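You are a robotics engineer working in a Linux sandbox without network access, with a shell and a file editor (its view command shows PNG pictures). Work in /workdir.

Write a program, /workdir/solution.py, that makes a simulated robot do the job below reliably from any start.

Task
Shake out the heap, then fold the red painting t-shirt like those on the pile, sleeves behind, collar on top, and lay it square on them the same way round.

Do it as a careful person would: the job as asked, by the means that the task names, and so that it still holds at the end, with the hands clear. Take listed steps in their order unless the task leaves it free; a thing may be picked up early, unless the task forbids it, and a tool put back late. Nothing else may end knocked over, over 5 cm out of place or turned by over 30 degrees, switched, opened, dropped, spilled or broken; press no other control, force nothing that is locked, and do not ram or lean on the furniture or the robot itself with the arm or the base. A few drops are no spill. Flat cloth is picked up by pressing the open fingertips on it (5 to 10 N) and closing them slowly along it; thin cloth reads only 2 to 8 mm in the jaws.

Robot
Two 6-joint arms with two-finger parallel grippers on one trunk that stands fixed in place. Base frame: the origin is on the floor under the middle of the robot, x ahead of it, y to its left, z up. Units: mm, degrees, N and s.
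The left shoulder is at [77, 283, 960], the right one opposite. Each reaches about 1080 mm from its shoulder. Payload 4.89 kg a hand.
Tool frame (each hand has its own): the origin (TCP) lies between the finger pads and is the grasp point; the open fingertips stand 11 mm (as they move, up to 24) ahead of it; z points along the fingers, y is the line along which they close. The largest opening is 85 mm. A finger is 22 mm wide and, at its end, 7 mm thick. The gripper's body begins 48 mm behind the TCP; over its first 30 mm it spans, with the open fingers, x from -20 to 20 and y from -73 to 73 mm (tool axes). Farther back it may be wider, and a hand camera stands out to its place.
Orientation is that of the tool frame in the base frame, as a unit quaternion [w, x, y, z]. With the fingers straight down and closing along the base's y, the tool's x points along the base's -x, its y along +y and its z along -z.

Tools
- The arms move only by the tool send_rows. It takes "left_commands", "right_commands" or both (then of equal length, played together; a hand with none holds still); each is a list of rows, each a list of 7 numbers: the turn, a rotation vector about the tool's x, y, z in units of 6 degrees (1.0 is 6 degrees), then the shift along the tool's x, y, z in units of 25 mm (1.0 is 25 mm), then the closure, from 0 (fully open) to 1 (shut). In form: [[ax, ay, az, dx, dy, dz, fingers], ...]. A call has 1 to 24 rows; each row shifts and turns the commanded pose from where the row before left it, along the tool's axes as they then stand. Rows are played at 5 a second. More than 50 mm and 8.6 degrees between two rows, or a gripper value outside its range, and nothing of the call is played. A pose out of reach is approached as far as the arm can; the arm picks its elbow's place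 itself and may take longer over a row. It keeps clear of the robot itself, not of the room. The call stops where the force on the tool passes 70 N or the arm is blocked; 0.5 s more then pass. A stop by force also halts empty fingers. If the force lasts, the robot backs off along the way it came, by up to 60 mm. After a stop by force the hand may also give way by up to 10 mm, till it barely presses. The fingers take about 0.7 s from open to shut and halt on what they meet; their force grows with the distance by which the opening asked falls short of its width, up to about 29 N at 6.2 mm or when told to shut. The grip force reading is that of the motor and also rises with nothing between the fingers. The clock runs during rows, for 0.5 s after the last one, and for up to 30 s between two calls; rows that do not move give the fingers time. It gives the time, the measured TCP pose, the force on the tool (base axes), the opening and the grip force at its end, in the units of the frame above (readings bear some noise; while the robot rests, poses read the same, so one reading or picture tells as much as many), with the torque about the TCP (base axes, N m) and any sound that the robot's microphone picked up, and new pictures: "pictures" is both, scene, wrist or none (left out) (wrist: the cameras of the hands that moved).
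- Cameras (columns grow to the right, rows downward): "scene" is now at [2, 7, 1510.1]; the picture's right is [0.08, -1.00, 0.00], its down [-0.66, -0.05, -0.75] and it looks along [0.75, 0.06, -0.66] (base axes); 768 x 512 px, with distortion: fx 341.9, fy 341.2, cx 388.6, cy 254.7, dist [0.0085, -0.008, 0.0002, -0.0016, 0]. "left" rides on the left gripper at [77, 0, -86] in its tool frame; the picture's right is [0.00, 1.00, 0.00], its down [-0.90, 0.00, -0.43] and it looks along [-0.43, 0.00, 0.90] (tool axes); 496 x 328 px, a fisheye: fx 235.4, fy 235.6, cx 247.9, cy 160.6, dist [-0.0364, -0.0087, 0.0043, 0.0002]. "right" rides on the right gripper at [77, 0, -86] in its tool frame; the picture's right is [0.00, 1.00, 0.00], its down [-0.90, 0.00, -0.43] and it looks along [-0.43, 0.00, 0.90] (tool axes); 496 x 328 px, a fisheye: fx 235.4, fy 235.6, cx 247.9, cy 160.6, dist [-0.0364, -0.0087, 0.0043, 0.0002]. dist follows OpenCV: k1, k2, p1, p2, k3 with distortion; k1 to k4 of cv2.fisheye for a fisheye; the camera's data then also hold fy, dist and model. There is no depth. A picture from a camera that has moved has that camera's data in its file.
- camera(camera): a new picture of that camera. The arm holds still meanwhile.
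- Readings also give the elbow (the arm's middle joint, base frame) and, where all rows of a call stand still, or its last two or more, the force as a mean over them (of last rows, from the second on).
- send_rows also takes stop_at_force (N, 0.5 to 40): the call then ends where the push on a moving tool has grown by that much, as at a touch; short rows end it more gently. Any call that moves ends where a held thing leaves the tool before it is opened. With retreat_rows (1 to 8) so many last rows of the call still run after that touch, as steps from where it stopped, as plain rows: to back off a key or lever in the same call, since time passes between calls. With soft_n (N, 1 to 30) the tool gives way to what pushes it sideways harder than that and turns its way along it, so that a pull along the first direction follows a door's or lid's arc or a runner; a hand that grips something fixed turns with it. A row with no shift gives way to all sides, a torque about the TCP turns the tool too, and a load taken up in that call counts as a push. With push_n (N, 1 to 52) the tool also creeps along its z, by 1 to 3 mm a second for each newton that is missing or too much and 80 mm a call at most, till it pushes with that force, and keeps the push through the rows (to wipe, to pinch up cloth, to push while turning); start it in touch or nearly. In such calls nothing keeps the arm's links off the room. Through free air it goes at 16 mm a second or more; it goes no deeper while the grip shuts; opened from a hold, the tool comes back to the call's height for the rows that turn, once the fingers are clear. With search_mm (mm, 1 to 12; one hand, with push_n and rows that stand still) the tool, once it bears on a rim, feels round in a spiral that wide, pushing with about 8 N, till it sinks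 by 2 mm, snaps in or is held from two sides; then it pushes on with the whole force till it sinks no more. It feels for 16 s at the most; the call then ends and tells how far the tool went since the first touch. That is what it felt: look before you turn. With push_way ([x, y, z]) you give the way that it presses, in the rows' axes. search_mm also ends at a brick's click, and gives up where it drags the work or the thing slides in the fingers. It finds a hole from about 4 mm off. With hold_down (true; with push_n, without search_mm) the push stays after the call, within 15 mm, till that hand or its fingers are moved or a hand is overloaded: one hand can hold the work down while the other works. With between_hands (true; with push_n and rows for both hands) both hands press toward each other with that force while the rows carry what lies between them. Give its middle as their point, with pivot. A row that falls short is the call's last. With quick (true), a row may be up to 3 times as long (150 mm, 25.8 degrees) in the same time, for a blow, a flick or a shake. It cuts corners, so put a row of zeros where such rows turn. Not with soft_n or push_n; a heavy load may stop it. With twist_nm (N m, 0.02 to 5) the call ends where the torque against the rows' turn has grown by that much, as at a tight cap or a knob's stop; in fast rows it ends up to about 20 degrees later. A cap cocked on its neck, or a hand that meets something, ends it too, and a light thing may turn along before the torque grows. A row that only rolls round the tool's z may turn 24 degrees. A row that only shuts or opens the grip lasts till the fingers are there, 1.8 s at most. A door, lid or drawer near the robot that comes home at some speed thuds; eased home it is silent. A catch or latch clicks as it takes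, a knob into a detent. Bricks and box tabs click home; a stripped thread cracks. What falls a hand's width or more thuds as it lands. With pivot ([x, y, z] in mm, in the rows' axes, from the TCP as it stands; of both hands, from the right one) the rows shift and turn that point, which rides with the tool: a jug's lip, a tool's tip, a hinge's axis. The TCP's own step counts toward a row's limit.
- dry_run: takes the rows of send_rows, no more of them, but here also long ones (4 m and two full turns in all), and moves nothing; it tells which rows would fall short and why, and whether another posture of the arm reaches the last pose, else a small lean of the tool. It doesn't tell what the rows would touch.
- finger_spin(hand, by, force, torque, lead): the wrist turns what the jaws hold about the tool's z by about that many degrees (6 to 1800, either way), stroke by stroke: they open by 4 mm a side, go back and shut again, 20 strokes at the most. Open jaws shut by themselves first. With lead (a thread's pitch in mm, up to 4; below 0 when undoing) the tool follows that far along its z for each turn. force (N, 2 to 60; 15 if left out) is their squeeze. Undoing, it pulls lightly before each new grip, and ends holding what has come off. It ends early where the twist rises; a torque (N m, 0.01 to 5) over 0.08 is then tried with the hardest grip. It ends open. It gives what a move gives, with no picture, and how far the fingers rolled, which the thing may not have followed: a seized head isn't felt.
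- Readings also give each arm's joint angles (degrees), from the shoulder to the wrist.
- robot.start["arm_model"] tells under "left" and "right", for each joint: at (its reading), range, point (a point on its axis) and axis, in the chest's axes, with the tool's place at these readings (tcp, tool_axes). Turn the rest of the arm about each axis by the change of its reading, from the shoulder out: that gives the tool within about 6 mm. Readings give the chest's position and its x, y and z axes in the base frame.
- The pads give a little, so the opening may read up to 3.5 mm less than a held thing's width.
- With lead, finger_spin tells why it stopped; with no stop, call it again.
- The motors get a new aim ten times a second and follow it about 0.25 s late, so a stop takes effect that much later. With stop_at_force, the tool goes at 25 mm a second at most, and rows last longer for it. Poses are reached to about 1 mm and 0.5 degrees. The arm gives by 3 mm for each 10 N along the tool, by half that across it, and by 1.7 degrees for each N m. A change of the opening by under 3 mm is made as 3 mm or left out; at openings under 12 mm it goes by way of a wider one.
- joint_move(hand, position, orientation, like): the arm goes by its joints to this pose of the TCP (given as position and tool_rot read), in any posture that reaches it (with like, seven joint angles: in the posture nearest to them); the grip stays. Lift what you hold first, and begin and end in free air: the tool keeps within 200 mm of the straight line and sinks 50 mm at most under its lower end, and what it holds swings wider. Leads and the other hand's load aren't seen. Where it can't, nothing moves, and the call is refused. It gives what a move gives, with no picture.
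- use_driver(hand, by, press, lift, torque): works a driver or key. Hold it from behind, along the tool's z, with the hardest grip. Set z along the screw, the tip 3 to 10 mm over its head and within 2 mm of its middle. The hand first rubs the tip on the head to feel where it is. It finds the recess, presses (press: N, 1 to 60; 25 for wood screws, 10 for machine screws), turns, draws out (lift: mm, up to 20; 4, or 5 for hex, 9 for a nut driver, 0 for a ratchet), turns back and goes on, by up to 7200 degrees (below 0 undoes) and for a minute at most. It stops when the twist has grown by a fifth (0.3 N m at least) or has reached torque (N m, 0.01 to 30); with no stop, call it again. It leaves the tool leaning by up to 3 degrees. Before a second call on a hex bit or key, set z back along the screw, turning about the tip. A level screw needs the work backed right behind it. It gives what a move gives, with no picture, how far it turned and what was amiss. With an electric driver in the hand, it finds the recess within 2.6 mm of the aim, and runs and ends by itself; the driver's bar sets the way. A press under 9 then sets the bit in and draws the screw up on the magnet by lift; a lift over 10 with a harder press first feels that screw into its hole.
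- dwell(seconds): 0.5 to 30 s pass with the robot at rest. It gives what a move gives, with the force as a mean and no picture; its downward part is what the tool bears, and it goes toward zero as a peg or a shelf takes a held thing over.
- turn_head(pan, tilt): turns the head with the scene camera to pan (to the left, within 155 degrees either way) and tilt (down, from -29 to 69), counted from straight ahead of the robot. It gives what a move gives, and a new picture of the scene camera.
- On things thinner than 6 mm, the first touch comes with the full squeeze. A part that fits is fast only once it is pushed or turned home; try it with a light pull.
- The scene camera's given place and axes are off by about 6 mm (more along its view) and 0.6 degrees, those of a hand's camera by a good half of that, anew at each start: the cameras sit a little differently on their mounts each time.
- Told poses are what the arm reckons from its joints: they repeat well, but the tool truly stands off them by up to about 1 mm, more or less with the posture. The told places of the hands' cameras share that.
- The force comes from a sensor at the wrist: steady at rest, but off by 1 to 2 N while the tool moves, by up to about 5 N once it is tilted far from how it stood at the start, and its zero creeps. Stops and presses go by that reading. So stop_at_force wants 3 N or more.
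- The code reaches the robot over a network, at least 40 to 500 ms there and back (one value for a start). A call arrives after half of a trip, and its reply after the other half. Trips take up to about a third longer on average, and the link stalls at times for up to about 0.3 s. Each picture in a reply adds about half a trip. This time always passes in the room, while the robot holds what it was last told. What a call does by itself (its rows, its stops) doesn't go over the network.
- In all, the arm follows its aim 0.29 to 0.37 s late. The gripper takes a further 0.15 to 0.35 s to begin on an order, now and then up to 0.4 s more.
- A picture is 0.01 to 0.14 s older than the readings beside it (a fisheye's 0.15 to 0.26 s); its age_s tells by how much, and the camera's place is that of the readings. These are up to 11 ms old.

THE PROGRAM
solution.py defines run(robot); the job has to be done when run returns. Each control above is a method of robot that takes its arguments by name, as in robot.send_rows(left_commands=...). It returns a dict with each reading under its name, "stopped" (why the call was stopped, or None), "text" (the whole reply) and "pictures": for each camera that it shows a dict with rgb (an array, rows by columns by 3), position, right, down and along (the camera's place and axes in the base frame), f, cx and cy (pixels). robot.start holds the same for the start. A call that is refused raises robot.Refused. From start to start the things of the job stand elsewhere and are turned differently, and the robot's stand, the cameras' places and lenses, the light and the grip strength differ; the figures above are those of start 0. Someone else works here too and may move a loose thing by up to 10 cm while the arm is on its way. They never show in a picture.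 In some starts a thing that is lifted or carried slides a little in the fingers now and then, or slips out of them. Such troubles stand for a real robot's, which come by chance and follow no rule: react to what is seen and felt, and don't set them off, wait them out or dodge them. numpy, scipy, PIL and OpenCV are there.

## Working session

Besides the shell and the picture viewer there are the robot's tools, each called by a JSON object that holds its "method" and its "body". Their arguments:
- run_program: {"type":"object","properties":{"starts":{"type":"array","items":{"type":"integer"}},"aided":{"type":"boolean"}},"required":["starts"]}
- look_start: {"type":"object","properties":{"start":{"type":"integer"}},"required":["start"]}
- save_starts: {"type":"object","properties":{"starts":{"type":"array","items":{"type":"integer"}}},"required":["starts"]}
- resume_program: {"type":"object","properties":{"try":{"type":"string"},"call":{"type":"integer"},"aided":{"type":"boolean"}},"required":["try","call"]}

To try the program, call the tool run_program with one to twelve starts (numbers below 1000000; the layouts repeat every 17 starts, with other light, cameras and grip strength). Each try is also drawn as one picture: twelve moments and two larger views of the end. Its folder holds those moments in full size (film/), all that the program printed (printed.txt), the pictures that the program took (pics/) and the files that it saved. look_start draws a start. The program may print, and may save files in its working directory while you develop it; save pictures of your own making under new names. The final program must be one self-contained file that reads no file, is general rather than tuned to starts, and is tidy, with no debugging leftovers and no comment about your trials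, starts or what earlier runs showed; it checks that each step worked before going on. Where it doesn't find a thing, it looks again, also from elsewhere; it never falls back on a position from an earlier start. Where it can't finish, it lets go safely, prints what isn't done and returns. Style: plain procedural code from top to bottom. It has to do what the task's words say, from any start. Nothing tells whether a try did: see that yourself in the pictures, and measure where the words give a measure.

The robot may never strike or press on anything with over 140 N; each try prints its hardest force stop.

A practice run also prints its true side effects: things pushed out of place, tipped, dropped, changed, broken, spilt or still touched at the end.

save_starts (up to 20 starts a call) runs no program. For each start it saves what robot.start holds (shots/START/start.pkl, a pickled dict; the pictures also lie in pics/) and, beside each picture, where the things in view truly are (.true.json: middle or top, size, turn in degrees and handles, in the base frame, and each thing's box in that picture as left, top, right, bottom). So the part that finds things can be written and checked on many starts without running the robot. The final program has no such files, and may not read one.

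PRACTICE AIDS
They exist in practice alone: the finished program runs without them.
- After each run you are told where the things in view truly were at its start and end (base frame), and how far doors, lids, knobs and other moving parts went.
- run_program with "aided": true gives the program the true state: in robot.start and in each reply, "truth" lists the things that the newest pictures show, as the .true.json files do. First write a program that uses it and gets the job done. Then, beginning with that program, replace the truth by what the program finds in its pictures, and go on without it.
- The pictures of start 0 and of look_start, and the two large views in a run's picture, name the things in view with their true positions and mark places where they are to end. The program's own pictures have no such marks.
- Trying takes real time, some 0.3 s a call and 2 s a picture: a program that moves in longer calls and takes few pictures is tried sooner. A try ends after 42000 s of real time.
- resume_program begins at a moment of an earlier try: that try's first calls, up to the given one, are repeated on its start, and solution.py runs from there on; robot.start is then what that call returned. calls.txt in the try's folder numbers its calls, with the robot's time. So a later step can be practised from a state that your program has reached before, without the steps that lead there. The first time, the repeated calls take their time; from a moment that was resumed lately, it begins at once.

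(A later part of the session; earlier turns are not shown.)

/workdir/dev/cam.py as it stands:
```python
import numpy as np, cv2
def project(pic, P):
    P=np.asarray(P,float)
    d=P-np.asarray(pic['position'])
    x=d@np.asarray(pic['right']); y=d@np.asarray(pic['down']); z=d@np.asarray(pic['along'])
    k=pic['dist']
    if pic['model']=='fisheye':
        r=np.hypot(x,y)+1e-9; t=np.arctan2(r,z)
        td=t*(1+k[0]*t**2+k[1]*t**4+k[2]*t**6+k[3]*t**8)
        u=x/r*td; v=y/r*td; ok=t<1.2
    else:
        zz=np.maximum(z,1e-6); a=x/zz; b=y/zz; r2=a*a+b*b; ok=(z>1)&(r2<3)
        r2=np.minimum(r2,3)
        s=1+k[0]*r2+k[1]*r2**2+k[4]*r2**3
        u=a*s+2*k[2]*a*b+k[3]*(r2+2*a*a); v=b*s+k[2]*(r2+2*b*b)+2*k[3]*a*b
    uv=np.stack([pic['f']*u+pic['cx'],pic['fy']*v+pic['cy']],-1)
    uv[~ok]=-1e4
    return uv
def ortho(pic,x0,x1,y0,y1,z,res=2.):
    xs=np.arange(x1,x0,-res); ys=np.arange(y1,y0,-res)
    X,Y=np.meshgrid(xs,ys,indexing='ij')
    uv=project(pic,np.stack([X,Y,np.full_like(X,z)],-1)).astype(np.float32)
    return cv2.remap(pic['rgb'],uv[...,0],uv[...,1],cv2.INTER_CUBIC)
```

{"method": "run_program", "body": {"starts": [30,26,23,19,28,17,25,35,38,39,48,24], "aided": true}}

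```text
start 30: the program ran to its end; ended at 132 s after 46 calls; force stops 0; side effects: none; picture: runs/008_start30/film.png
truly, at the start (base frame, mm): red painting t-shirt middle [818.0, 285.0, 775.0], its own corners (two of the hem, then the upper outer ends) [[761.0, 254.0, 741.0], [806.0, 307.0, 741.0], [924.0, 287.0, 741.0], [846.0, 249.0, 741.0]], the middle of its top edge [836.0, 265.0, 816.0], 17% lying open
truly, at the end (base frame, mm): red painting t-shirt middle [611.0, 442.0, 755.0], its own corners (two of the hem, then the upper outer ends) [[580.0, 344.0, 741.0], [620.0, 506.0, 753.0], [688.0, 434.0, 745.0], [693.0, 396.0, 766.0]], the middle of its top edge [783.0, 439.0, 742.0], 33% lying open; folded painting t-shirt middle [701.0, 843.0, 771.0], turned -95.0 degrees; folded painting t-shirt middle [711.0, 842.0, 750.0], turned -98.0 degrees
sideL <run_path>.Trouble: the left hand holds no cloth

start 26: the program ran to its end; ended at 212 s after 62 calls; force stops 0; side effects: none; picture: runs/008_start26/film.png
truly, at the start (base frame, mm): red painting t-shirt middle [638.0, -222.0, 775.0], its own corners (two of the hem, then the upper outer ends) [[575.0, -235.0, 741.0], [633.0, -198.0, 741.0], [740.0, -252.0, 741.0], [655.0, -264.0, 741.0]], the middle of its top edge [650.0, -246.0, 816.0], 17% lying open; folded painting t-shirt middle [435.0, 280.0, 771.0], turned -108.0 degrees
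truly, at the end (base frame, mm): red painting t-shirt middle [451.0, 267.0, 801.0], its own corners (two of the hem, then the upper outer ends) [[541.0, 292.0, 809.0], [482.0, 244.0, 795.0], [542.0, 154.0, 767.0], [585.0, 232.0, 801.0]], the middle of its top edge [532.0, 231.0, 783.0], 26% lying open; folded painting t-shirt middle [435.0, 280.0, 771.0], turned -108.0 degrees; folded painting t-shirt middle [445.0, 281.0, 750.0], turned -111.0 degrees
final off 18 -9 turn 5 size 272 x 195 fill 0.77

start 23: the program ran to its end; ended at 155 s after 52 calls; force stops 0; side effects: none; picture: runs/008_start23/film.png
truly, at the start (base frame, mm): red painting t-shirt middle [572.0, -311.0, 775.0], its own corners (two of the hem, then the upper outer ends) [[522.0, -268.0, 741.0], [588.0, -292.0, 741.0], [611.0, -410.0, 741.0], [548.0, -350.0, 741.0]], the middle of its top edge [559.0, -335.0, 816.0], 17% lying open; folded painting t-shirt middle [747.0, 154.0, 771.0], turned -122.0 degrees; folded painting t-shirt middle [764.0, 156.0, 750.0], turned -125.0 degrees
truly, at the end (base frame, mm): red painting t-shirt middle [782.0, 125.0, 797.0], its own corners (two of the hem, then the upper outer ends) [[866.0, 106.0, 772.0], [787.0, 111.0, 783.0], [825.0, -1.0, 788.0], [924.0, 132.0, 743.0]], the middle of its top edge [795.0, -5.0, 764.0], 26% lying open; folded painting t-shirt middle [747.0, 154.0, 771.0], turned -122.0 degrees; folded painting t-shirt middle [764.0, 156.0, 750.0], turned -125.0 degrees
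final off 29 -7 turn 7 size 251 x 185 fill 0.85

start 19: the program ran to its end; ended at 195 s after 59 calls; force stops 0; side effects: ts shirt is still touched; picture: runs/008_start19/film.png
truly, at the start (base frame, mm): red painting t-shirt middle [631.0, -91.0, 775.0], its own corners (two of the hem, then the upper outer ends) [[568.0, -75.0, 741.0], [637.0, -67.0, 741.0], [709.0, -163.0, 741.0], [627.0, -137.0, 741.0]], the middle of its top edge [630.0, -118.0, 816.0], 17% lying open
truly, at the end (base frame, mm): red painting t-shirt middle [611.0, 82.0, 749.0], its own corners (two of the hem, then the upper outer ends) [[419.0, 223.0, 754.0], [469.0, 275.0, 758.0], [723.0, 18.0, 756.0], [690.0, -17.0, 752.0]], the middle of its top edge [744.0, -38.0, 742.0], 49% lying open
sideL <run_path>.Trouble: the left hand holds no cloth

start 28: the program ran to its end; ended at 181 s after 60 calls; force stops 0; side effects: ts shirt is still touched; picture: runs/008_start28/film.png
truly, at the start (base frame, mm): red painting t-shirt middle [704.0, 278.0, 775.0], its own corners (two of the hem, then the upper outer ends) [[653.0, 238.0, 741.0], [689.0, 297.0, 741.0], [808.0, 296.0, 741.0], [738.0, 247.0, 741.0]], the middle of its top edge [725.0, 261.0, 816.0], 17% lying open
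truly, at the end (base frame, mm): red painting t-shirt middle [646.0, 401.0, 756.0], its own corners (two of the hem, then the upper outer ends) [[736.0, 392.0, 764.0], [691.0, 437.0, 766.0], [723.0, 427.0, 751.0], [704.0, 375.0, 751.0]], the middle of its top edge [789.0, 399.0, 742.0], 29% lying open; red tape gun middle [695.0, 386.0, 424.0], turned -90.0 degrees; folded painting t-shirt middle [556.0, 776.0, 771.0], turned -115.0 degrees; folded painting t-shirt middle [566.0, 781.0, 750.0], turned -118.0 degrees
half KeyError: 'own_corners'

start 17: the program ran to its end; ended at 201 s after 63 calls; force stops 0; side effects: none; picture: runs/008_start17/film.png
truly, at the start (base frame, mm): red painting t-shirt middle [788.0, 73.0, 775.0], its own corners (two of the hem, then the upper outer ends) [[729.0, 46.0, 741.0], [778.0, 96.0, 741.0], [894.0, 68.0, 741.0], [814.0, 36.0, 741.0]], the middle of its top edge [805.0, 52.0, 816.0], 17% lying open
truly, at the end (base frame, mm): red painting t-shirt middle [682.0, 637.0, 802.0], its own corners (two of the hem, then the upper outer ends) [[777.0, 669.0, 789.0], [774.0, 578.0, 783.0], [799.0, 620.0, 800.0], [781.0, 718.0, 763.0]], the middle of its top edge [746.0, 659.0, 788.0], 27% lying open; folded painting t-shirt middle [658.0, 637.0, 771.0], turned -82.0 degrees; folded painting t-shirt middle [670.0, 648.0, 750.0], turned -84.0 degrees
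final off 15 -9 turn 31 size 243 x 201 fill 0.85

start 25: the program ran to its end; ended at 165 s after 54 calls; force stops 0; side effects: ts shirt is still touched; picture: runs/008_start25/film.png
truly, at the start (base frame, mm): red painting t-shirt middle [625.0, 115.0, 775.0], its own corners (two of the hem, then the upper outer ends) [[580.0, 69.0, 741.0], [608.0, 132.0, 741.0], [727.0, 147.0, 741.0], [663.0, 89.0, 741.0]], the middle of its top edge [649.0, 101.0, 816.0], 17% lying open
truly, at the end (base frame, mm): red painting t-shirt middle [552.0, 240.0, 751.0], its own corners (two of the hem, then the upper outer ends) [[309.0, 205.0, 754.0], [315.0, 274.0, 760.0], [685.0, 254.0, 776.0], [683.0, 235.0, 750.0]], the middle of its top edge [650.0, 240.0, 742.0], 47% lying open; folded painting t-shirt middle [402.0, 710.0, 771.0], turned -84.0 degrees; folded painting t-shirt middle [414.0, 719.0, 750.0], turned -87.0 degrees
sideL <run_path>.Trouble: the left hand holds no cloth

start 35: the program ran to its end; ended at 198 s after 65 calls; force stops 1, the hardest at 70 N; side effects: none; picture: runs/008_start35/film.png
truly, at the start (base frame, mm): red painting t-shirt middle [604.0, 101.0, 775.0], its own corners (two of the hem, then the upper outer ends) [[541.0, 87.0, 741.0], [599.0, 124.0, 741.0], [707.0, 72.0, 741.0], [622.0, 58.0, 741.0]], the middle of its top edge [616.0, 76.0, 816.0], 17% lying open
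truly, at the end (base frame, mm): red painting t-shirt middle [549.0, 724.0, 794.0], its own corners (two of the hem, then the upper outer ends) [[584.0, 769.0, 783.0], [612.0, 651.0, 783.0], [674.0, 774.0, 748.0], [628.0, 807.0, 751.0]], the middle of its top edge [607.0, 692.0, 783.0], 30% lying open; folded painting t-shirt middle [513.0, 707.0, 771.0], turned -76.0 degrees; folded painting t-shirt middle [523.0, 720.0, 750.0], turned -79.0 degrees
final off 31 -4 turn 25 size 264 x 205 fill 0.81

start 38: the program ran to its end; ended at 175 s after 63 calls; force stops 1, the hardest at 70 N; side effects: none; picture: runs/008_start38/film.png
truly, at the start (base frame, mm): red painting t-shirt middle [557.0, 77.0, 775.0], its own corners (two of the hem, then the upper outer ends) [[492.0, 71.0, 741.0], [555.0, 101.0, 741.0], [655.0, 34.0, 741.0], [568.0, 32.0, 741.0]], the middle of its top edge [566.0, 51.0, 816.0], 17% lying open
truly, at the end (base frame, mm): red painting t-shirt middle [525.0, 571.0, 782.0], its own corners (two of the hem, then the upper outer ends) [[481.0, 636.0, 788.0], [384.0, 636.0, 783.0], [619.0, 558.0, 752.0], [593.0, 516.0, 748.0]], the middle of its top edge [638.0, 520.0, 742.0], 32% lying open; folded painting t-shirt middle [414.0, 597.0, 771.0], turned -88.0 degrees; folded painting t-shirt middle [424.0, 603.0, 750.0], turned -90.0 degrees
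final off 57 9 turn -25 size 350 x 193 fill 0.69

start 39: the program ran to its end; ended at 161 s after 52 calls; force stops 0; side effects: none; picture: runs/008_start39/film.png
truly, at the start (base frame, mm): red painting t-shirt middle [626.0, -24.0, 775.0], its own corners (two of the hem, then the upper outer ends) [[574.0, -63.0, 741.0], [612.0, -4.0, 741.0], [731.0, -8.0, 741.0], [660.0, -55.0, 741.0]], the middle of its top edge [647.0, -41.0, 816.0], 17% lying open
truly, at the end (base frame, mm): red painting t-shirt middle [499.0, 569.0, 804.0], its own corners (two of the hem, then the upper outer ends) [[556.0, 578.0, 795.0], [541.0, 514.0, 783.0], [623.0, 559.0, 759.0], [575.0, 664.0, 768.0]], the middle of its top edge [549.0, 655.0, 812.0], 24% lying open; folded painting t-shirt middle [475.0, 560.0, 771.0], turned -64.0 degrees; folded painting t-shirt middle [482.0, 568.0, 750.0], turned -66.0 degrees
final off 15 2 turn -12 size 226 x 204 fill 0.79

start 48: the program ran to its end; ended at 177 s after 58 calls; force stops 0; side effects: none; picture: runs/008_start48/film.png
truly, at the start (base frame, mm): red painting t-shirt middle [534.0, -17.0, 775.0], its own corners (two of the hem, then the upper outer ends) [[478.0, -50.0, 741.0], [521.0, 4.0, 741.0], [640.0, -12.0, 741.0], [563.0, -52.0, 741.0]], the middle of its top edge [552.0, -37.0, 816.0], 17% lying open
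truly, at the end (base frame, mm): red painting t-shirt middle [389.0, 509.0, 800.0], its own corners (two of the hem, then the upper outer ends) [[508.0, 573.0, 788.0], [502.0, 453.0, 783.0], [385.0, 542.0, 786.0], [401.0, 507.0, 799.0]], the middle of its top edge [507.0, 501.0, 788.0], 23% lying open; folded painting t-shirt middle [421.0, 513.0, 771.0], turned -85.0 degrees; folded painting t-shirt middle [433.0, 521.0, 750.0], turned -87.0 degrees
final off -19 6 turn -9 size 230 x 191 fill 0.82

start 24: the program ran to its end; ended at 194 s after 70 calls; force stops 0; side effects: none; picture: runs/008_start24/film.png
truly, at the start (base frame, mm): red painting t-shirt middle [781.0, 39.0, 775.0], its own corners (two of the hem, then the upper outer ends) [[732.0, -2.0, 741.0], [766.0, 58.0, 741.0], [885.0, 61.0, 741.0], [816.0, 10.0, 741.0]], the middle of its top edge [803.0, 23.0, 816.0], 17% lying open; folded painting t-shirt middle [559.0, 624.0, 771.0], turned -91.0 degrees; folded painting t-shirt middle [568.0, 626.0, 750.0], turned -94.0 degrees
truly, at the end (base frame, mm): red painting t-shirt middle [514.0, 623.0, 802.0], its own corners (two of the hem, then the upper outer ends) [[663.0, 686.0, 783.0], [617.0, 582.0, 786.0], [502.0, 621.0, 796.0], [491.0, 614.0, 802.0]], the middle of its top edge [641.0, 581.0, 783.0], 22% lying open; folded painting t-shirt middle [559.0, 624.0, 771.0], turned -91.0 degrees; folded painting t-shirt middle [568.0, 626.0, 750.0], turned -94.0 degrees
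final off -20 2 turn -9 size 233 x 182 fill 0.80
```

```bash
cd /workdir/runs; cat 008_start26/log.txt | cut -c1-260; cat /workdir/dev/kv.py
```

```text
{'tilt': 0.0, 'stroke': 28.0, 'spread': 10.0, 'two': False, 'half': 2, 'scoop': 40, 'order': -1, 'arch': 130.0, 'gap': 65.0, 'outside': 10.0, 'spring': 15.0, 'lay_tilt': 0.0, 'lay_stroke': 0.0}
#1 start send6 real 6 sim 2.2 l:[220, 593, 299] g85.1 f0.1 F[0, 0, 0] r:[169, -230, 270] g85.1 f0.1 F[0, 0, 0]  
#2 start send2 real 11 sim 3.8 l:[221, 592, 300] g85.1 f0.0 F[0, -1, 0] r:[169, -230, 270] g85.1 f0.0 F[0, 0, 0]  
   T [[322, 170, 1], [380, 207, 1], [487, 154, 1], [402, 142, 1]] neck [397, 160, 76] open 0.17 top 105.0
pile [182. 683.   0.] -17.0 [226. 201.] [0.042, 0.022, 0.013, 0.018] 0.94
#3 start send5 real 19 sim 6.2 l:[241, 449, 50] g0.0 f33.0 F[0, 0, 0] r:[169, -230, 270] g85.1 f0.0 F[0, 0, 0]  
#4 start send12 real 29 sim 8.8 l:[242, 448, 24] g0.0 f33.3 F[0, 0, 1] r:[169, -230, 270] g85.1 f0.2 F[0, 0, 0] STOP stopped in row 8 (left hand): the force on the tool changed by as much as was asked; the commanded pose now lies on the row's line, as far alon
table felt 740.0 gap 0.0 [0.3, -0.5, 0.6]
#5 start send4 real 36 sim 10.7 l:[241, 448, 190] g0.0 f32.8 F[0, 0, 0] r:[169, -230, 272] g85.1 f0.0 F[0, 0, 0]  
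#6 start send6 real 44 sim 13.0 l:[181, 683, 101] g0.0 f33.1 F[0, 0, 0] r:[169, -230, 272] g85.1 f0.0 F[0, 0, 0]  
#7 start send12 real 59 sim 16.3 l:[181, 683, 64] g0.0 f31.0 F[-1, 0, 4] r:[169, -230, 272] g85.1 f0.0 F[0, 0, 0] STOP stopped in row 12 (left hand): the force on the tool changed by as much as was asked; the commanded pose now lies on the row's line, as far a
pile felt 39.7 [-1.3, -0.4, 4.1]
#8 start send5 real 72 sim 18.4 l:[183, 626, 299] g85.1 f0.0 F[0, 0, 0] r:[169, -230, 272] g85.1 f0.1 F[0, 0, 0]  
   T [[322, 170, 3], [380, 207, 3], [487, 154, 3], [402, 142, 3]] neck [397, 160, 78] open 0.17 top 105.0
pile [179. 685.   0.] -21.0 [225. 205.] [0.045, 0.021, 0.012, 0.017] 0.95
middle 280.0 near 105.0
#9 heap send6 real 80 sim 21.2 l:[350, 203, 245] g85.1 f0.0 F[0, 0, 0] r:[169, -230, 272] g85.1 f0.1 F[0, 0, 0]  
   T [[322, 170, 3], [380, 207, 3], [487, 154, 3], [402, 142, 3]] neck [397, 160, 78] open 0.17 top 105.0
pose left [480. 176.] aside, lean (0.0, 9)
#10 heap send5 real 89 sim 23.6 l:[461, 181, 135] g60.4 f0.1 F[0, 0, 0] r:[170, -230, 270] g85.1 f0.1 F[0, 0, 0]  
   T [[322, 170, 3], [380, 207, 3], [487, 154, 3], [402, 142, 3]] neck [397, 160, 78] open 0.17 top 105.0
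shift 0.0 -2.0 0.026
#11 heap send3 real 127 sim 25.8 l:[477, 174, 27] g60.4 f0.1 F[0, 0, 1] r:[170, -230, 270] g85.1 f0.0 F[0, 0, 0]  
#12 heap send1P real 304 sim 28.5 l:[477, 173, 30] g8.0 f22.4 F[0, -2, 8] r:[169, -230, 270] g85.1 f0.1 F[0, 0, 0]  
#13 heap send17 real 568 sim 34.0 l:[217, 117, 585] g7.6 f22.0 F[0, 1, -1] r:[169, -230, 270] g85.1 f0.1 F[0, 0, 0]  
#14 hang send14 real 764 sim 38.0 l:[213, 618, 192] g7.6 f21.8 F[0, 0, -1] r:[215, 197, 252] g85.1 f0.0 F[-1, 0, 0]  
   T [[213, 244, 6], [199, 397, 35], [235, 604, 174], [142, 254, 11]] neck [235, 509, 57] open 0.31 top 198.0
check h0 [216. 250.   0.] -99 dist [  7. 148. 355.  74.]
pose right [219. 271.] aside, lean (0.0, 0)
#15 drag send3 real 885 sim 40.2 l:[213, 618, 192] g7.6 f22.1 F[0, 0, -1] r:[219, 272, 137] g50.5 f0.0 F[0, 0, 0]  
   T [[213, 244, 6], [199, 397, 35], [235, 603, 174], [142, 254, 11]] neck [234, 509, 56] open 0.31 top 198.0
shift 0.0 0.0 0.013
#16 drag send4 real 995 sim 42.4 l:[213, 618, 192] g7.6 f21.3 F[0, 0, 0] r:[220, 272, 26] g50.5 f0.2 F[0, 0, 0]  
#17 drag send1P real 1307 sim 48.5 l:[213, 618, 192] g7.6 f21.7 F[0, 0, 0] r:[221, 272, 28] g4.6 f6.0 F[1, 1, 7]  
#18 diag send22 real 1646 sim 54.4 l:[106, 422, 36] g7.6 f22.1 F[2, 0, 7] r:[104, 48, 36] g4.2 f6.6 F[0, 0, 0]  
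#19 diag send8 real 1885 sim 58.9 l:[304, 371, 305] g85.1 f0.0 F[0, 0, -1] r:[303, 97, 309] g85.1 f0.0 F[0, 0, 0]  
   T [[91, 22, 9], [202, 211, 4], [123, 419, 29], [425, 236, 13]] neck [183, 345, 4] open 0.4 top 52.0
hem [391. 281.   0.] [421. 222.   0.] 66 0.29
check s2 [ 94. 476.   0.] 93 dist [454. 286.  63. 409.]
check s3 [423. 224.   0.] -19 dist [388. 221. 358.  12.]
pose left [ 95. 452.] aside, lean (0.0, 0)
pose right [400. 232.] aside, lean (0.0, 0)
#20 diag send6 real 1894 sim 61.8 l:[95, 453, 137] g50.5 f0.0 F[0, 0, 0] r:[400, 233, 136] g50.2 f0.0 F[0, 0, 0]  
   T [[91, 22, 9], [202, 211, 4], [123, 419, 29], [425, 236, 13]] neck [183, 345, 4] open 0.4 top 52.0
shift 2.0 -2.0 0.183
shift -4.0 2.0 0.012
#21 diag send4 real 1931 sim 64.3 l:[98, 450, 26] g50.5 f0.0 F[0, 0, 1] r:[395, 233, 28] g50.2 f0.0 F[0, 0, 0]  
#22 diag send1P real 2220 sim 68.2 l:[97, 450, 26] g7.2 f24.0 F[0, 1, 6] r:[396, 234, 28] g4.2 f40.8 F[0, -1, 6]  
#23 sleeves send22 real 2628 sim 73.7 l:[105, 414, 36] g6.8 f22.9 F[0, 0, 0] r:[105, 54, 35] g3.0 f40.6 F[0, 0, 0]  
#24 sleeves send12 real 2794 sim 77.9 l:[305, 373, 307] g85.1 f0.1 F[0, 0, 0] r:[303, 98, 310] g85.1 f0.1 F[-1, 0, 0]  
   T [[445, 133, 8], [351, 474, 5], [27, 408, 11], [107, 24, 17]] neck [211, 278, 11] open 0.62 top 62.0
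hem [351. 468.   0.] [439. 137.   0.] 342 1.0
spots 7
pose left [344. 445.] aside, lean (0.0, 0)
pose right [421. 153.] aside, lean (0.0, 0)
#25 sleeves send3 real 2802 sim 80.2 l:[343, 446, 138] g45.2 f0.1 F[0, 0, 0] r:[421, 153, 137] g45.2 f0.0 F[0, -1, 0]  
   T [[445, 133, 8], [351, 474, 5], [27, 408, 11], [107, 24, 17]] neck [211, 278, 11] open 0.62 top 62.0
shift 0.0 2.0 0.005
shift -2.0 -2.0 0.015
#26 sleeves send3 real 2843 sim 82.4 l:[345, 447, 28] g45.2 f0.2 F[0, 0, 0] r:[420, 151, 28] g45.2 f0.0 F[0, 0, 1]  
#27 sleeves send1P real 3244 sim 88.5 l:[345, 447, 28] g3.0 f40.4 F[-1, 1, 7] r:[420, 151, 28] g6.5 f7.5 F[0, 0, 7]  
#28 flat send22 real 3526 sim 94.3 l:[104, 434, 34] g3.0 f40.8 F[1, 0, 2] r:[105, 126, 35] g3.0 f41.1 F[0, 0, 1]  
#29 flat send7 real 3637 sim 98.2 l:[337, 418, 308] g85.1 f0.1 F[0, 0, 0] r:[337, 143, 308] g84.7 f0.1 F[0, 0, 0]  
   T [[110, 104, 16], [119, 448, 31], [440, 421, 46], [464, 59, 9]] neck [355, 293, 4] open 0.7 top 47.0
spots 0 area 129316.0
shape flat [ 94. 291.] -2.2 len 351 
     L [164, 164, 165, 168, 169, 170, 170, 173, 174, 175, 175, 176, 179, 190, 196, 203, 210] 
     R [-181, -174, -167, -168, -168, -169, -170, -170, -169, -168, -167, -166, -166, -209, -210, -211, -215]
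hem [ 98. 112.   0.] [ 97. 444.   0.] 332 1.0
pose left [110. 424.] aside, lean (0.0, 0)
pose right [111. 132.] aside, lean (0.0, 0)
#30 flat send4 real 3645 sim 100.6 l:[110, 424, 138] g45.2 f0.1 F[0, 0, 0] r:[111, 133, 137] g44.8 f0.0 F[0, 0, 0]  
   T [[110, 104, 16], [119, 448, 31], [440, 421, 46], [464, 59, 9]] neck [355, 293, 4] open 0.7 top 47.0
shift 6.0 2.0 0.04
shift 0.0 0.0 0.01
#31 flat send4 real 3678 sim 103.1 l:[116, 426, 28] g45.2 f0.1 F[0, 0, 0] r:[111, 132, 28] g44.8 f0.1 F[0, 0, 1]  
#32 flat send1P real 3810 sim 105.4 l:[117, 426, 28] g3.4 f40.9 F[0, 0, 6] r:[112, 132, 28] g4.6 f40.3 F[0, -1, 6]  
#33 flat send23 real 4115 sim 111.4 l:[104, 428, 35] g3.4 f40.1 F[1, 0, 0] r:[105, 134, 36] g4.2 f40.9 F[0, 0, 0]  
#34 flat send7 real 4207 sim 115.0 l:[337, 418, 308] g85.1 f0.0 F[0, 0, 0] r:[337, 142, 307] g85.1 f0.1 F[0, 0, 0]  
   T [[55, 119, 19], [55, 437, 12], [431, 445, 22], [445, 146, 18]] neck [496, 302, 5] open 0.86 top 30.0
shape flat [ 59. 284.] 1.7 len 444 
     L [161, 165, 172, 172, 173, 172, 172, 171, 173, 172, 173, 173, 174, 181, 189, 194, 200, 203, 208, 204, 175] 
     R [-171, -168, -170, -171, -171, -172, -173, -171, -172, -172, -171, -172, -172, -183, -189, -196, -203, -205, -208, -206, -155]
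pose right [ 80. 135.] aside, lean (0.0, 0)
#35 sideR send6 real 4215 sim 117.8 l:[278, 579, 309] g85.1 f0.2 F[0, 0, 0] r:[80, 135, 138] g45.2 f0.1 F[0, 0, 0]  
   T [[55, 119, 19], [55, 437, 12], [431, 445, 22], [445, 146, 18]] neck [496, 302, 5] open 0.86 top 30.0
shift -6.0 0.0 0.027
#36 sideR send3 real 4234 sim 120.0 l:[278, 579, 309] g85.1 f0.1 F[0, 0, 0] r:[75, 134, 28] g45.2 f0.1 F[0, 0, 1]  
#37 sideR send1P real 4353 sim 122.9 l:[278, 579, 309] g85.1 f0.1 F[0, 0, 0] r:[75, 135, 28] g3.4 f36.6 F[0, 1, 6]  
#38 sideR send20 real 4515 sim 128.7 l:[280, 428, 309] g85.1 f0.0 F[0, 0, 0] r:[281, 154, 310] g85.1 f0.1 F[0, 0, 0]  
   T [[65, 244, 12], [47, 420, 13], [429, 445, 22], [436, 145, 19]] neck [494, 302, 7] open 0.78 top 42.0
pose right [426. 113.] aside, lean (0.0, 0)
#39 sideR send6 real 4523 sim 131.5 l:[220, 588, 308] g85.1 f0.0 F[0, 0, -1] r:[426, 113, 138] g45.2 f0.1 F[0, 0, 0]  
   T [[65, 244, 12], [47, 420, 13], [429, 445, 22], [436, 145, 19]] neck [494, 302, 7] open 0.78 top 42.0
shift 0.0 0.0 0.01
#40 sideR send3 real 4545 sim 133.7 l:[220, 588, 308] g85.1 f0.0 F[0, 1, -1] r:[426, 113, 28] g45.2 f0.0 F[0, 0, 2]  
#41 sideR send1P real 4722 sim 137.4 l:[220, 588, 308] g85.1 f0.1 F[0, 0, 0] r:[427, 114, 29] g4.9 f40.9 F[0, 1, 7]  
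#42 sideR send20 real 4921 sim 143.2 l:[281, 429, 309] g85.1 f0.1 F[0, 1, 0] r:[281, 153, 310] g85.1 f0.1 F[0, 0, 0]  
   T [[65, 234, 12], [47, 420, 13], [431, 438, 22], [426, 294, 15]] neck [491, 298, 4] open 0.68 top 42.0
pose left [ 78. 412.] aside, lean (0.0, 0)
#43 sideL send6 real 4931 sim 146.2 l:[78, 413, 137] g45.2 f0.0 F[0, 0, 0] r:[171, -231, 271] g85.1 f0.1 F[1, 0, 0]  
   T [[65, 234, 12], [47, 420, 13], [431, 438, 22], [426, 294, 15]] neck [491, 298, 4] open 0.68 top 42.0
shift -8.0 0.0 0.023
#44 sideL send3 real 4952 sim 148.4 l:[70, 413, 28] g45.2 f0.0 F[0, 0, 0] r:[171, -230, 271] g85.1 f0.1 F[0, 0, 0]  
#45 sideL send1P real 5037 sim 150.6 l:[71, 411, 29] g3.4 f36.3 F[0, -1, 7] r:[171, -230, 271] g85.1 f0.1 F[0, 0, 0]  
#46 sideL send20 real 5282 sim 156.5 l:[282, 430, 309] g85.1 f0.0 F[0, 1, 0] r:[281, 153, 310] g85.1 f0.0 F[0, 0, 0]  
   T [[59, 245, 19], [68, 306, 17], [420, 438, 22], [426, 294, 15]] neck [490, 299, 4] open 0.6 top 41.0
pose left [412. 466.] aside, lean (0.0, 0)
#47 sideL send6 real 5291 sim 159.4 l:[412, 466, 137] g45.2 f0.0 F[0, 0, 0] r:[171, -230, 271] g85.1 f0.1 F[0, 0, 0]  
   T [[59, 245, 19], [68, 306, 17], [420, 438, 22], [426, 294, 15]] neck [490, 299, 4] open 0.6 top 41.0
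shift 0.0 -4.0 0.02
#48 sideL send3 real 5310 sim 161.6 l:[412, 462, 29] g45.2 f0.5 F[0, 0, 2] r:[171, -230, 270] g85.1 f0.0 F[0, 0, 0]  
#49 sideL send1P real 5500 sim 165.0 l:[412, 461, 30] g4.9 f41.1 F[0, 0, 7] r:[171, -230, 270] g85.1 f0.1 F[0, 0, 0]  
#50 sideL send20 real 5662 sim 170.8 l:[282, 429, 310] g85.1 f0.1 F[0, 0, 0] r:[281, 153, 310] g85.1 f0.2 F[0, 0, 0]  
   T [[59, 244, 19], [68, 306, 15], [418, 319, 8], [424, 301, 15]] neck [485, 308, 4] open 0.51 top 41.0
shape strip [ 49. 276.] 4.0 len 451 
     L [98, 98, 99, 99, 102, 106, 107, 110, 112, 111, 104, 102, 101, 102, 100, 104, 107, 110, 107, 103, 100, 96] 
     R [-67, -73, -80, -102, -107, -106, -108, -107, -113, -114, -113, -112, -112, -109, -108, -106, -104, -103, -102, -97, -89, -76]
pose left [ 63. 355.] aside, lean (0.0, 9)
pose right [ 64. 224.] aside, lean (0.0, 9)
#51 sideL send4 real 5670 sim 173.3 l:[61, 374, 143] g50.5 f0.0 F[0, 1, 0] r:[65, 203, 143] g50.5 f0.0 F[0, 0, 0]  
   T [[59, 244, 19], [68, 306, 15], [418, 319, 8], [424, 301, 15]] neck [485, 308, 4] open 0.51 top 41.0
shift -4.0 2.0 0.01
shift -8.0 -2.0 0.013
#52 sideL send4 real 5694 sim 175.8 l:[59, 360, 33] g50.5 f0.2 F[0, 1, 0] r:[56, 219, 33] g50.5 f0.1 F[0, 0, 1]  
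#53 sideL send1P real 5804 sim 178.9 l:[59, 360, 32] g2.3 f41.1 F[0, 1, 6] r:[56, 219, 30] g1.9 f41.1 F[1, -1, 6]  
#54 half send21 real 5939 sim 184.9 l:[334, 239, 261] g85.1 f0.0 F[0, 0, 0] r:[170, -230, 272] g85.1 f0.1 F[0, 0, 0]  
   T [[421, 306, 27], [438, 350, 45], [417, 319, 7], [419, 305, 7]] neck [486, 307, 4] open 0.28 top 52.0
shape packet [260. 289.] 6.0 len 241 
     L [106, 106, 107, 108, 105, 102, 102, 100, 97, 95, 89] 
     R [-111, -107, -105, -104, -104, -102, -102, -100, -98, -98, -86]
#55 half send9 real 5968 sim 188.6 l:[282, 291, 40] g60.4 f0.1 F[0, 0, 0] r:[169, -230, 272] g85.1 f0.0 F[0, 0, 0]  
   T [[421, 306, 27], [438, 350, 45], [417, 319, 7], [419, 305, 7]] neck [486, 307, 4] open 0.27 top 52.0
#56 half send1 real 6092 sim 192.3 l:[282, 291, 40] g4.6 f40.7 F[0, 0, -1] r:[170, -231, 272] g85.1 f0.0 F[0, 0, 0]  
   T [[420, 306, 26], [431, 351, 48], [417, 319, 7], [419, 305, 7]] neck [486, 307, 4] open 0.26 top 53.0
#57 half send24 real 6272 sim 198.5 l:[314, 634, 328] g4.6 f41.2 F[0, 0, -1] r:[170, -230, 272] g85.1 f0.0 F[0, 0, 0]  
#58 carry send6 real 6336 sim 201.0 l:[314, 635, 328] g4.6 f41.0 F[0, 0, 0] r:[220, 255, 229] g85.1 f0.1 F[1, 0, -1]  
   T [[337, 670, 96], [265, 635, 95], [345, 554, 38], [395, 630, 39]] neck [311, 636, 65] open 0.12 top 335.0
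#59 carry send16 real 6461 sim 205.8 l:[81, 722, 84] g4.6 f40.8 F[1, 0, 0] r:[220, 255, 229] g85.1 f0.0 F[1, 0, -1]  
#60 laid came0 real 6476 sim 205.8 l:[81, 722, 84] g4.6 f40.8 F[1, 0, 0] r:[220, 255, 229] g85.1 f0.0 F[1, 0, -1]  taken
   T [[285, 697, 71], [226, 649, 57], [287, 559, 31], [329, 637, 64]] neck [277, 636, 45] open 0.25 top 105.0
#61 end send14 real 6558 sim 211.3 l:[179, 629, 319] g85.1 f0.0 F[0, 0, 0] r:[220, 255, 229] g85.1 f0.2 F[1, 0, -1]  
   T [[286, 697, 71], [227, 649, 57], [287, 559, 29], [330, 637, 63]] neck [277, 636, 45] open 0.26 top 104.0
final off 18 -9 turn 5 size 272 x 195 fill 0.77
   pile truth [180. 685.  33.] -17.75
   pile truth [190. 686.  12.] -20.75
#62 side came0 real 6561 sim 211.3 l:[179, 629, 319] g85.1 f0.0 F[0, 0, 0] r:[220, 255, 229] g85.1 f0.2 F[1, 0, -1]  taken
   T [[286, 697, 71], [227, 649, 57], [287, 559, 29], [330, 637, 63]] neck [277, 636, 45] open 0.26 top 104.0
import sys,glob,pickle,cv2,numpy as np,re,mont
# usage: kv.py run cols width tag:cam[,tag:cam...] starts...
from cam import *
def load(run,s,tag,i=0):
    f=sorted(glob.glob(f'/workdir/runs/{run}_start{s}/k*_{tag}.pkl'))
    return pickle.load(open(f[i],'rb')) if len(f)>i and f else None
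def redcrop(im,pad=40,asp=1.0):
    f=im.astype(int); m=((f[...,0]>1.6*f[...,1])&(f[...,0]>40)).astype(np.uint8)
    n,lab,st,_=cv2.connectedComponentsWithStats(m)
    if n<2: return im
    x,y,w,h,_=st[1+np.argmax(st[1:,4])]; s=max(w,h)+2*pad; cx,cy=x+w//2,y+h//2
    return cv2.getRectSubPix(im,(int(s),int(s)),(float(cx),float(cy)))
if __name__=='__main__':
    run,cols,w,spec=sys.argv[1:5]; starts=sys.argv[5:] or [re.search(r'start(\d+)',f).group(1) for f in sorted(glob.glob(f'/workdir/runs/{run}_start*'))]
    ims=[]
    for s in starts:
        for sp in spec.split(','):
            t=sp.split(':'); i=0
            if '.' in t[0]: t[0],i=t[0].split('.'); i=int(i)
            r=load(run,s,t[0],i)
            if r is None or t[1] not in r['pictures']: ims.append(np.zeros((10,15,3),np.uint8)); continue
            im=r['pictures'][t[1]]['rgb']
            if len(t)>2: im=redcrop(im,25)
            im=cv2.resize(im[:,:,::-1],(int(w),int(int(w)*im.shape[0]/im.shape[1])),interpolation=cv2.INTER_CUBIC)
            cv2.putText(im,f'{s} {sp}',(4,14),0,0.5,(0,0,0),3); cv2.putText(im,f'{s} {sp}',(4,14),0,0.5,(0,255,255),1)
            ims.append(im)
    mont.mont(ims,int(cols),int(w))
```

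View /workdir/runs/008_start26/film.png

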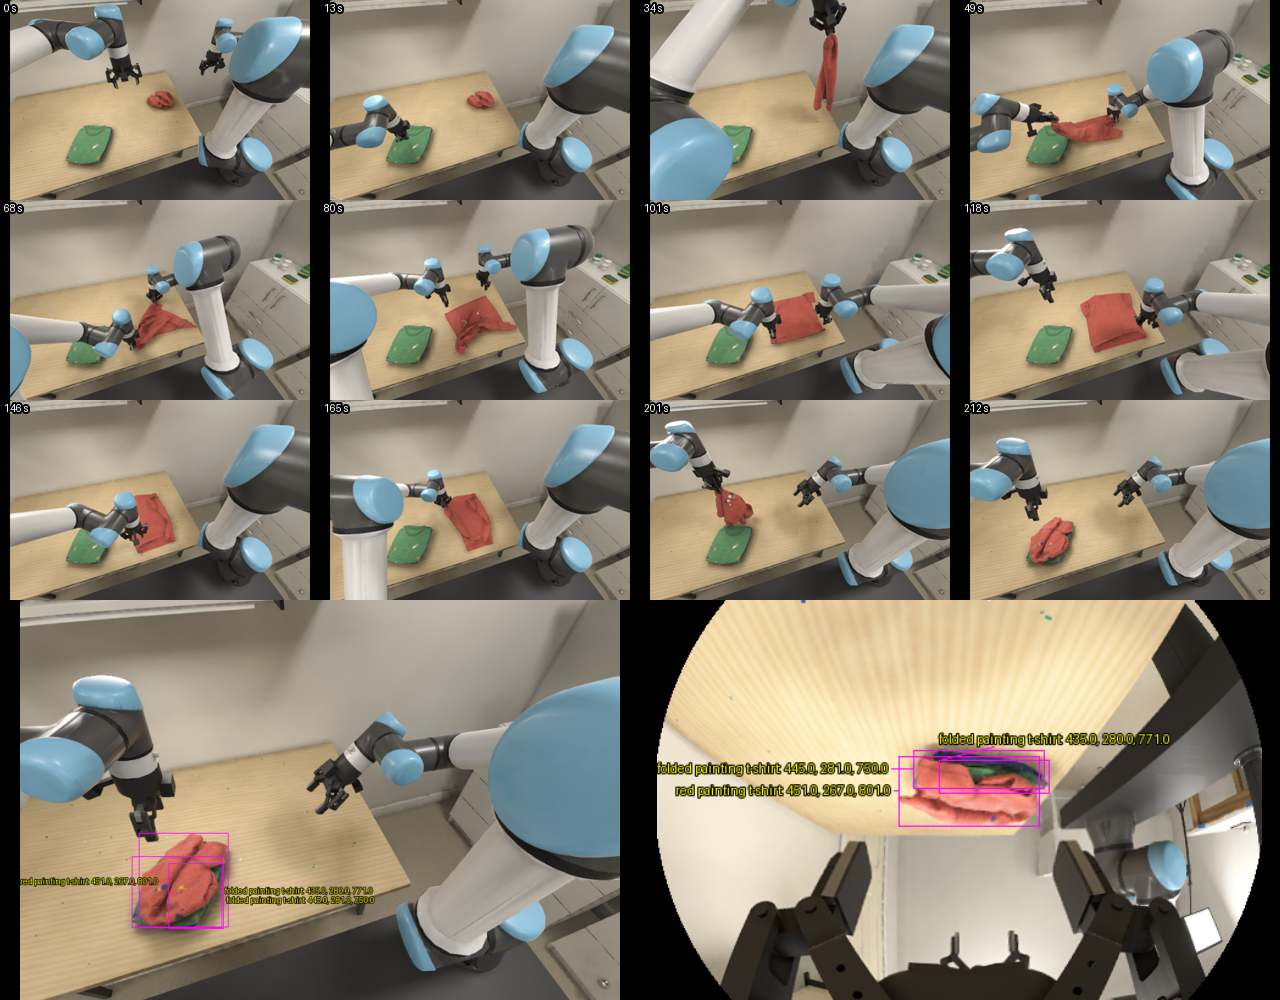

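```bash
cd /workdir/runs; for s in 30 26 23 19 28 17 25 35 38 39 48 24; do echo "== $s: $(ls 008_start$s | grep pkl | sed 's/.pkl//' | tr '\n' ' ')"; done; cat /workdir/dev/mont.py /workdir/dev/cam.py
```

```text
== 30: k002_start k008_start k009_heap k010_heap k014_hang k015_drag k019_diag k020_diag k025_flat k026_flat k030_flat k031_sideR k034_sideR k035_sideR k038_sideR k039_sideL k042_sideL k043_sideL k046_fail 
== 26: k002_start k008_start k009_heap k010_heap k014_hang k015_drag k019_diag k020_diag k024_sleeves k025_sleeves k029_flat k030_flat k034_flat k035_sideR k038_sideR k039_sideR k042_sideR k043_sideL k046_sideL k047_sideL k050_sideL k051_sideL k054_half k055_half k056_half k058_carry k060_laid k061_end k062_side 
== 23: k002_start k008_start k009_heap k010_heap k014_hang k015_drag k019_diag k020_diag k024_sleeves k025_sleeves k029_flat k030_sideR k033_sideR k034_sideL k037_sideL k038_sideL k041_half k042_half k045_half k048_carry k050_laid k051_end k052_side 
== 19: k002_start k008_start k009_heap k010_heap k014_hang k015_drag k019_diag k020_diag k024_sleeves k025_sleeves k029_sleeves k030_sleeves k034_flat k035_flat k039_flat k040_sideR k043_sideR k044_sideR k047_sideR k048_sideL k051_sideL k052_sideL k055_sideL k056_sideL k059_fail 
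== 28: k002_start k008_start k009_heap k010_heap k014_hang k015_drag k019_diag k020_diag k025_sleeves k026_sleeves k030_flat k031_flat k035_flat k036_sideR k039_sideR k040_sideR k043_sideR k044_sideL k047_sideL k048_sideL k051_sideL k052_sideL k055_half k056_half 
== 17: k002_start k008_start k009_heap k010_heap k014_hang k015_drag k019_diag k020_diag k024_sleeves k025_sleeves k029_flat k030_flat k034_flat k035_sideR k038_sideR k039_sideR k042_sideR k043_sideL k046_sideL k047_sideL k050_sideL k051_sideL k054_half k055_half k056_half k059_carry k061_laid k062_end k063_side 
== 25: k002_start k008_start k009_heap k010_heap k014_hang k015_drag k019_diag k020_diag k024_sleeves k025_sleeves k029_flat k030_flat k034_flat k035_sideR k038_sideR k039_sideR k042_sideR k043_sideL k046_sideL k047_sideL k050_sideL k051_sideL k054_fail 
== 35: k002_start k008_start k009_heap k010_heap k014_hang k015_drag k019_diag k020_diag k024_sleeves k025_sleeves k029_flat k030_flat k034_flat k035_sideR k038_sideR k039_sideR k042_sideR k043_sideL k046_sideL k047_sideL k050_sideL k051_sideL k054_half k055_half k058_half k061_carry k063_laid k064_end k065_side 
== 38: k002_start k008_start k009_heap k010_heap k014_hang k015_drag k019_diag k020_diag k024_sleeves k025_sleeves k029_flat k030_flat k034_flat k035_sideR k038_sideR k039_sideR k042_sideR k043_sideL k046_sideL k047_sideL k050_sideL k051_sideL k054_half k055_half k056_half k059_carry k061_laid k062_end k063_side 
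== 39: k002_start k008_start k009_heap k010_heap k014_hang k015_drag k019_diag k020_diag k024_sleeves k025_sleeves k029_flat k030_sideR k033_sideR k034_sideL k037_sideL k038_sideL k041_half k042_half k045_half k048_carry k050_laid k051_end k052_side 
== 48: k002_start k008_start k009_heap k010_heap k014_hang k015_drag k019_diag k020_diag k024_flat k025_flat k029_flat k030_sideR k033_sideR k034_sideR k037_sideR k038_sideL k041_sideL k042_sideL k045_sideL k046_sideL k049_half k050_half k051_half k054_carry k056_laid k057_end k058_side 
== 24: k002_start k008_start k009_heap k010_heap k014_hang k015_drag k019_diag k020_diag k024_sleeves k025_sleeves k029_sleeves k030_sleeves k034_flat k035_flat k039_flat k040_sideR k043_sideR k044_sideR k047_sideR k048_sideL k051_sideL k052_sideL k055_sideL k056_sideL k059_half k060_half k063_half k066_carry k068_laid k069_end k070_side 
import sys,cv2,numpy as np,os
def mont(files,cols,w,out='/tmp/m.png',crop=None):
    ims=[]
    for f in files:
        im=cv2.imread(f) if isinstance(f,str) else f
        if crop: im=im[crop[1]:crop[3],crop[0]:crop[2]]
        im=cv2.resize(im,(w,int(w*im.shape[0]/im.shape[1])),interpolation=cv2.INTER_CUBIC if w>im.shape[1] else cv2.INTER_AREA)
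        if isinstance(f,str):
            t=f.split('/'); t=[a for a in t if 'start' in a][:1]+[t[-1][:-4]]
            cv2.putText(im,' '.join(t),(4,14),0,0.45,(0,0,0),3); cv2.putText(im,' '.join(t),(4,14),0,0.45,(0,255,255),1)
        ims.append(im)
    H=max(i.shape[0] for i in ims)
    ims=[np.pad(i,((0,H-i.shape[0]),(0,0),(0,0))) for i in ims]
    while len(ims)%cols: ims.append(np.zeros_like(ims[0]))
    cv2.imwrite(out,np.vstack([np.hstack(ims[i:i+cols]) for i in range(0,len(ims),cols)]))
if __name__=='__main__':
    a=sys.argv[1:]; crop=None
    if a[0].startswith('c='): crop=[int(v) for v in a.pop(0)[2:].split(',')]
    mont(a[2:],int(a[0]),int(a[1]),crop=crop)
import numpy as np, cv2
def project(pic, P):
    P=np.asarray(P,float)
    d=P-np.asarray(pic['position'])
    x=d@np.asarray(pic['right']); y=d@np.asarray(pic['down']); z=d@np.asarray(pic['along'])
    k=pic['dist']
    if pic['model']=='fisheye':
        r=np.hypot(x,y)+1e-9; t=np.arctan2(r,z)
        td=t*(1+k[0]*t**2+k[1]*t**4+k[2]*t**6+k[3]*t**8)
        u=x/r*td; v=y/r*td; ok=t<1.2
    else:
        zz=np.maximum(z,1e-6); a=x/zz; b=y/zz; r2=a*a+b*b; ok=(z>1)&(r2<3)
        r2=np.minimum(r2,3)
        s=1+k[0]*r2+k[1]*r2**2+k[4]*r2**3
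        u=a*s+2*k[2]*a*b+k[3]*(r2+2*a*a); v=b*s+k[2]*(r2+2*b*b)+2*k[3]*a*b
    uv=np.stack([pic['f']*u+pic['cx'],pic['fy']*v+pic['cy']],-1)
    uv[~ok]=-1e4
    return uv
def ortho(pic,x0,x1,y0,y1,z,res=2.):
    xs=np.arange(x1,x0,-res); ys=np.arange(y1,y0,-res)
    X,Y=np.meshgrid(xs,ys,indexing='ij')
    uv=project(pic,np.stack([X,Y,np.full_like(X,z)],-1)).astype(np.float32)
    return cv2.remap(pic['rgb'],uv[...,0],uv[...,1],cv2.INTER_CUBIC)
```

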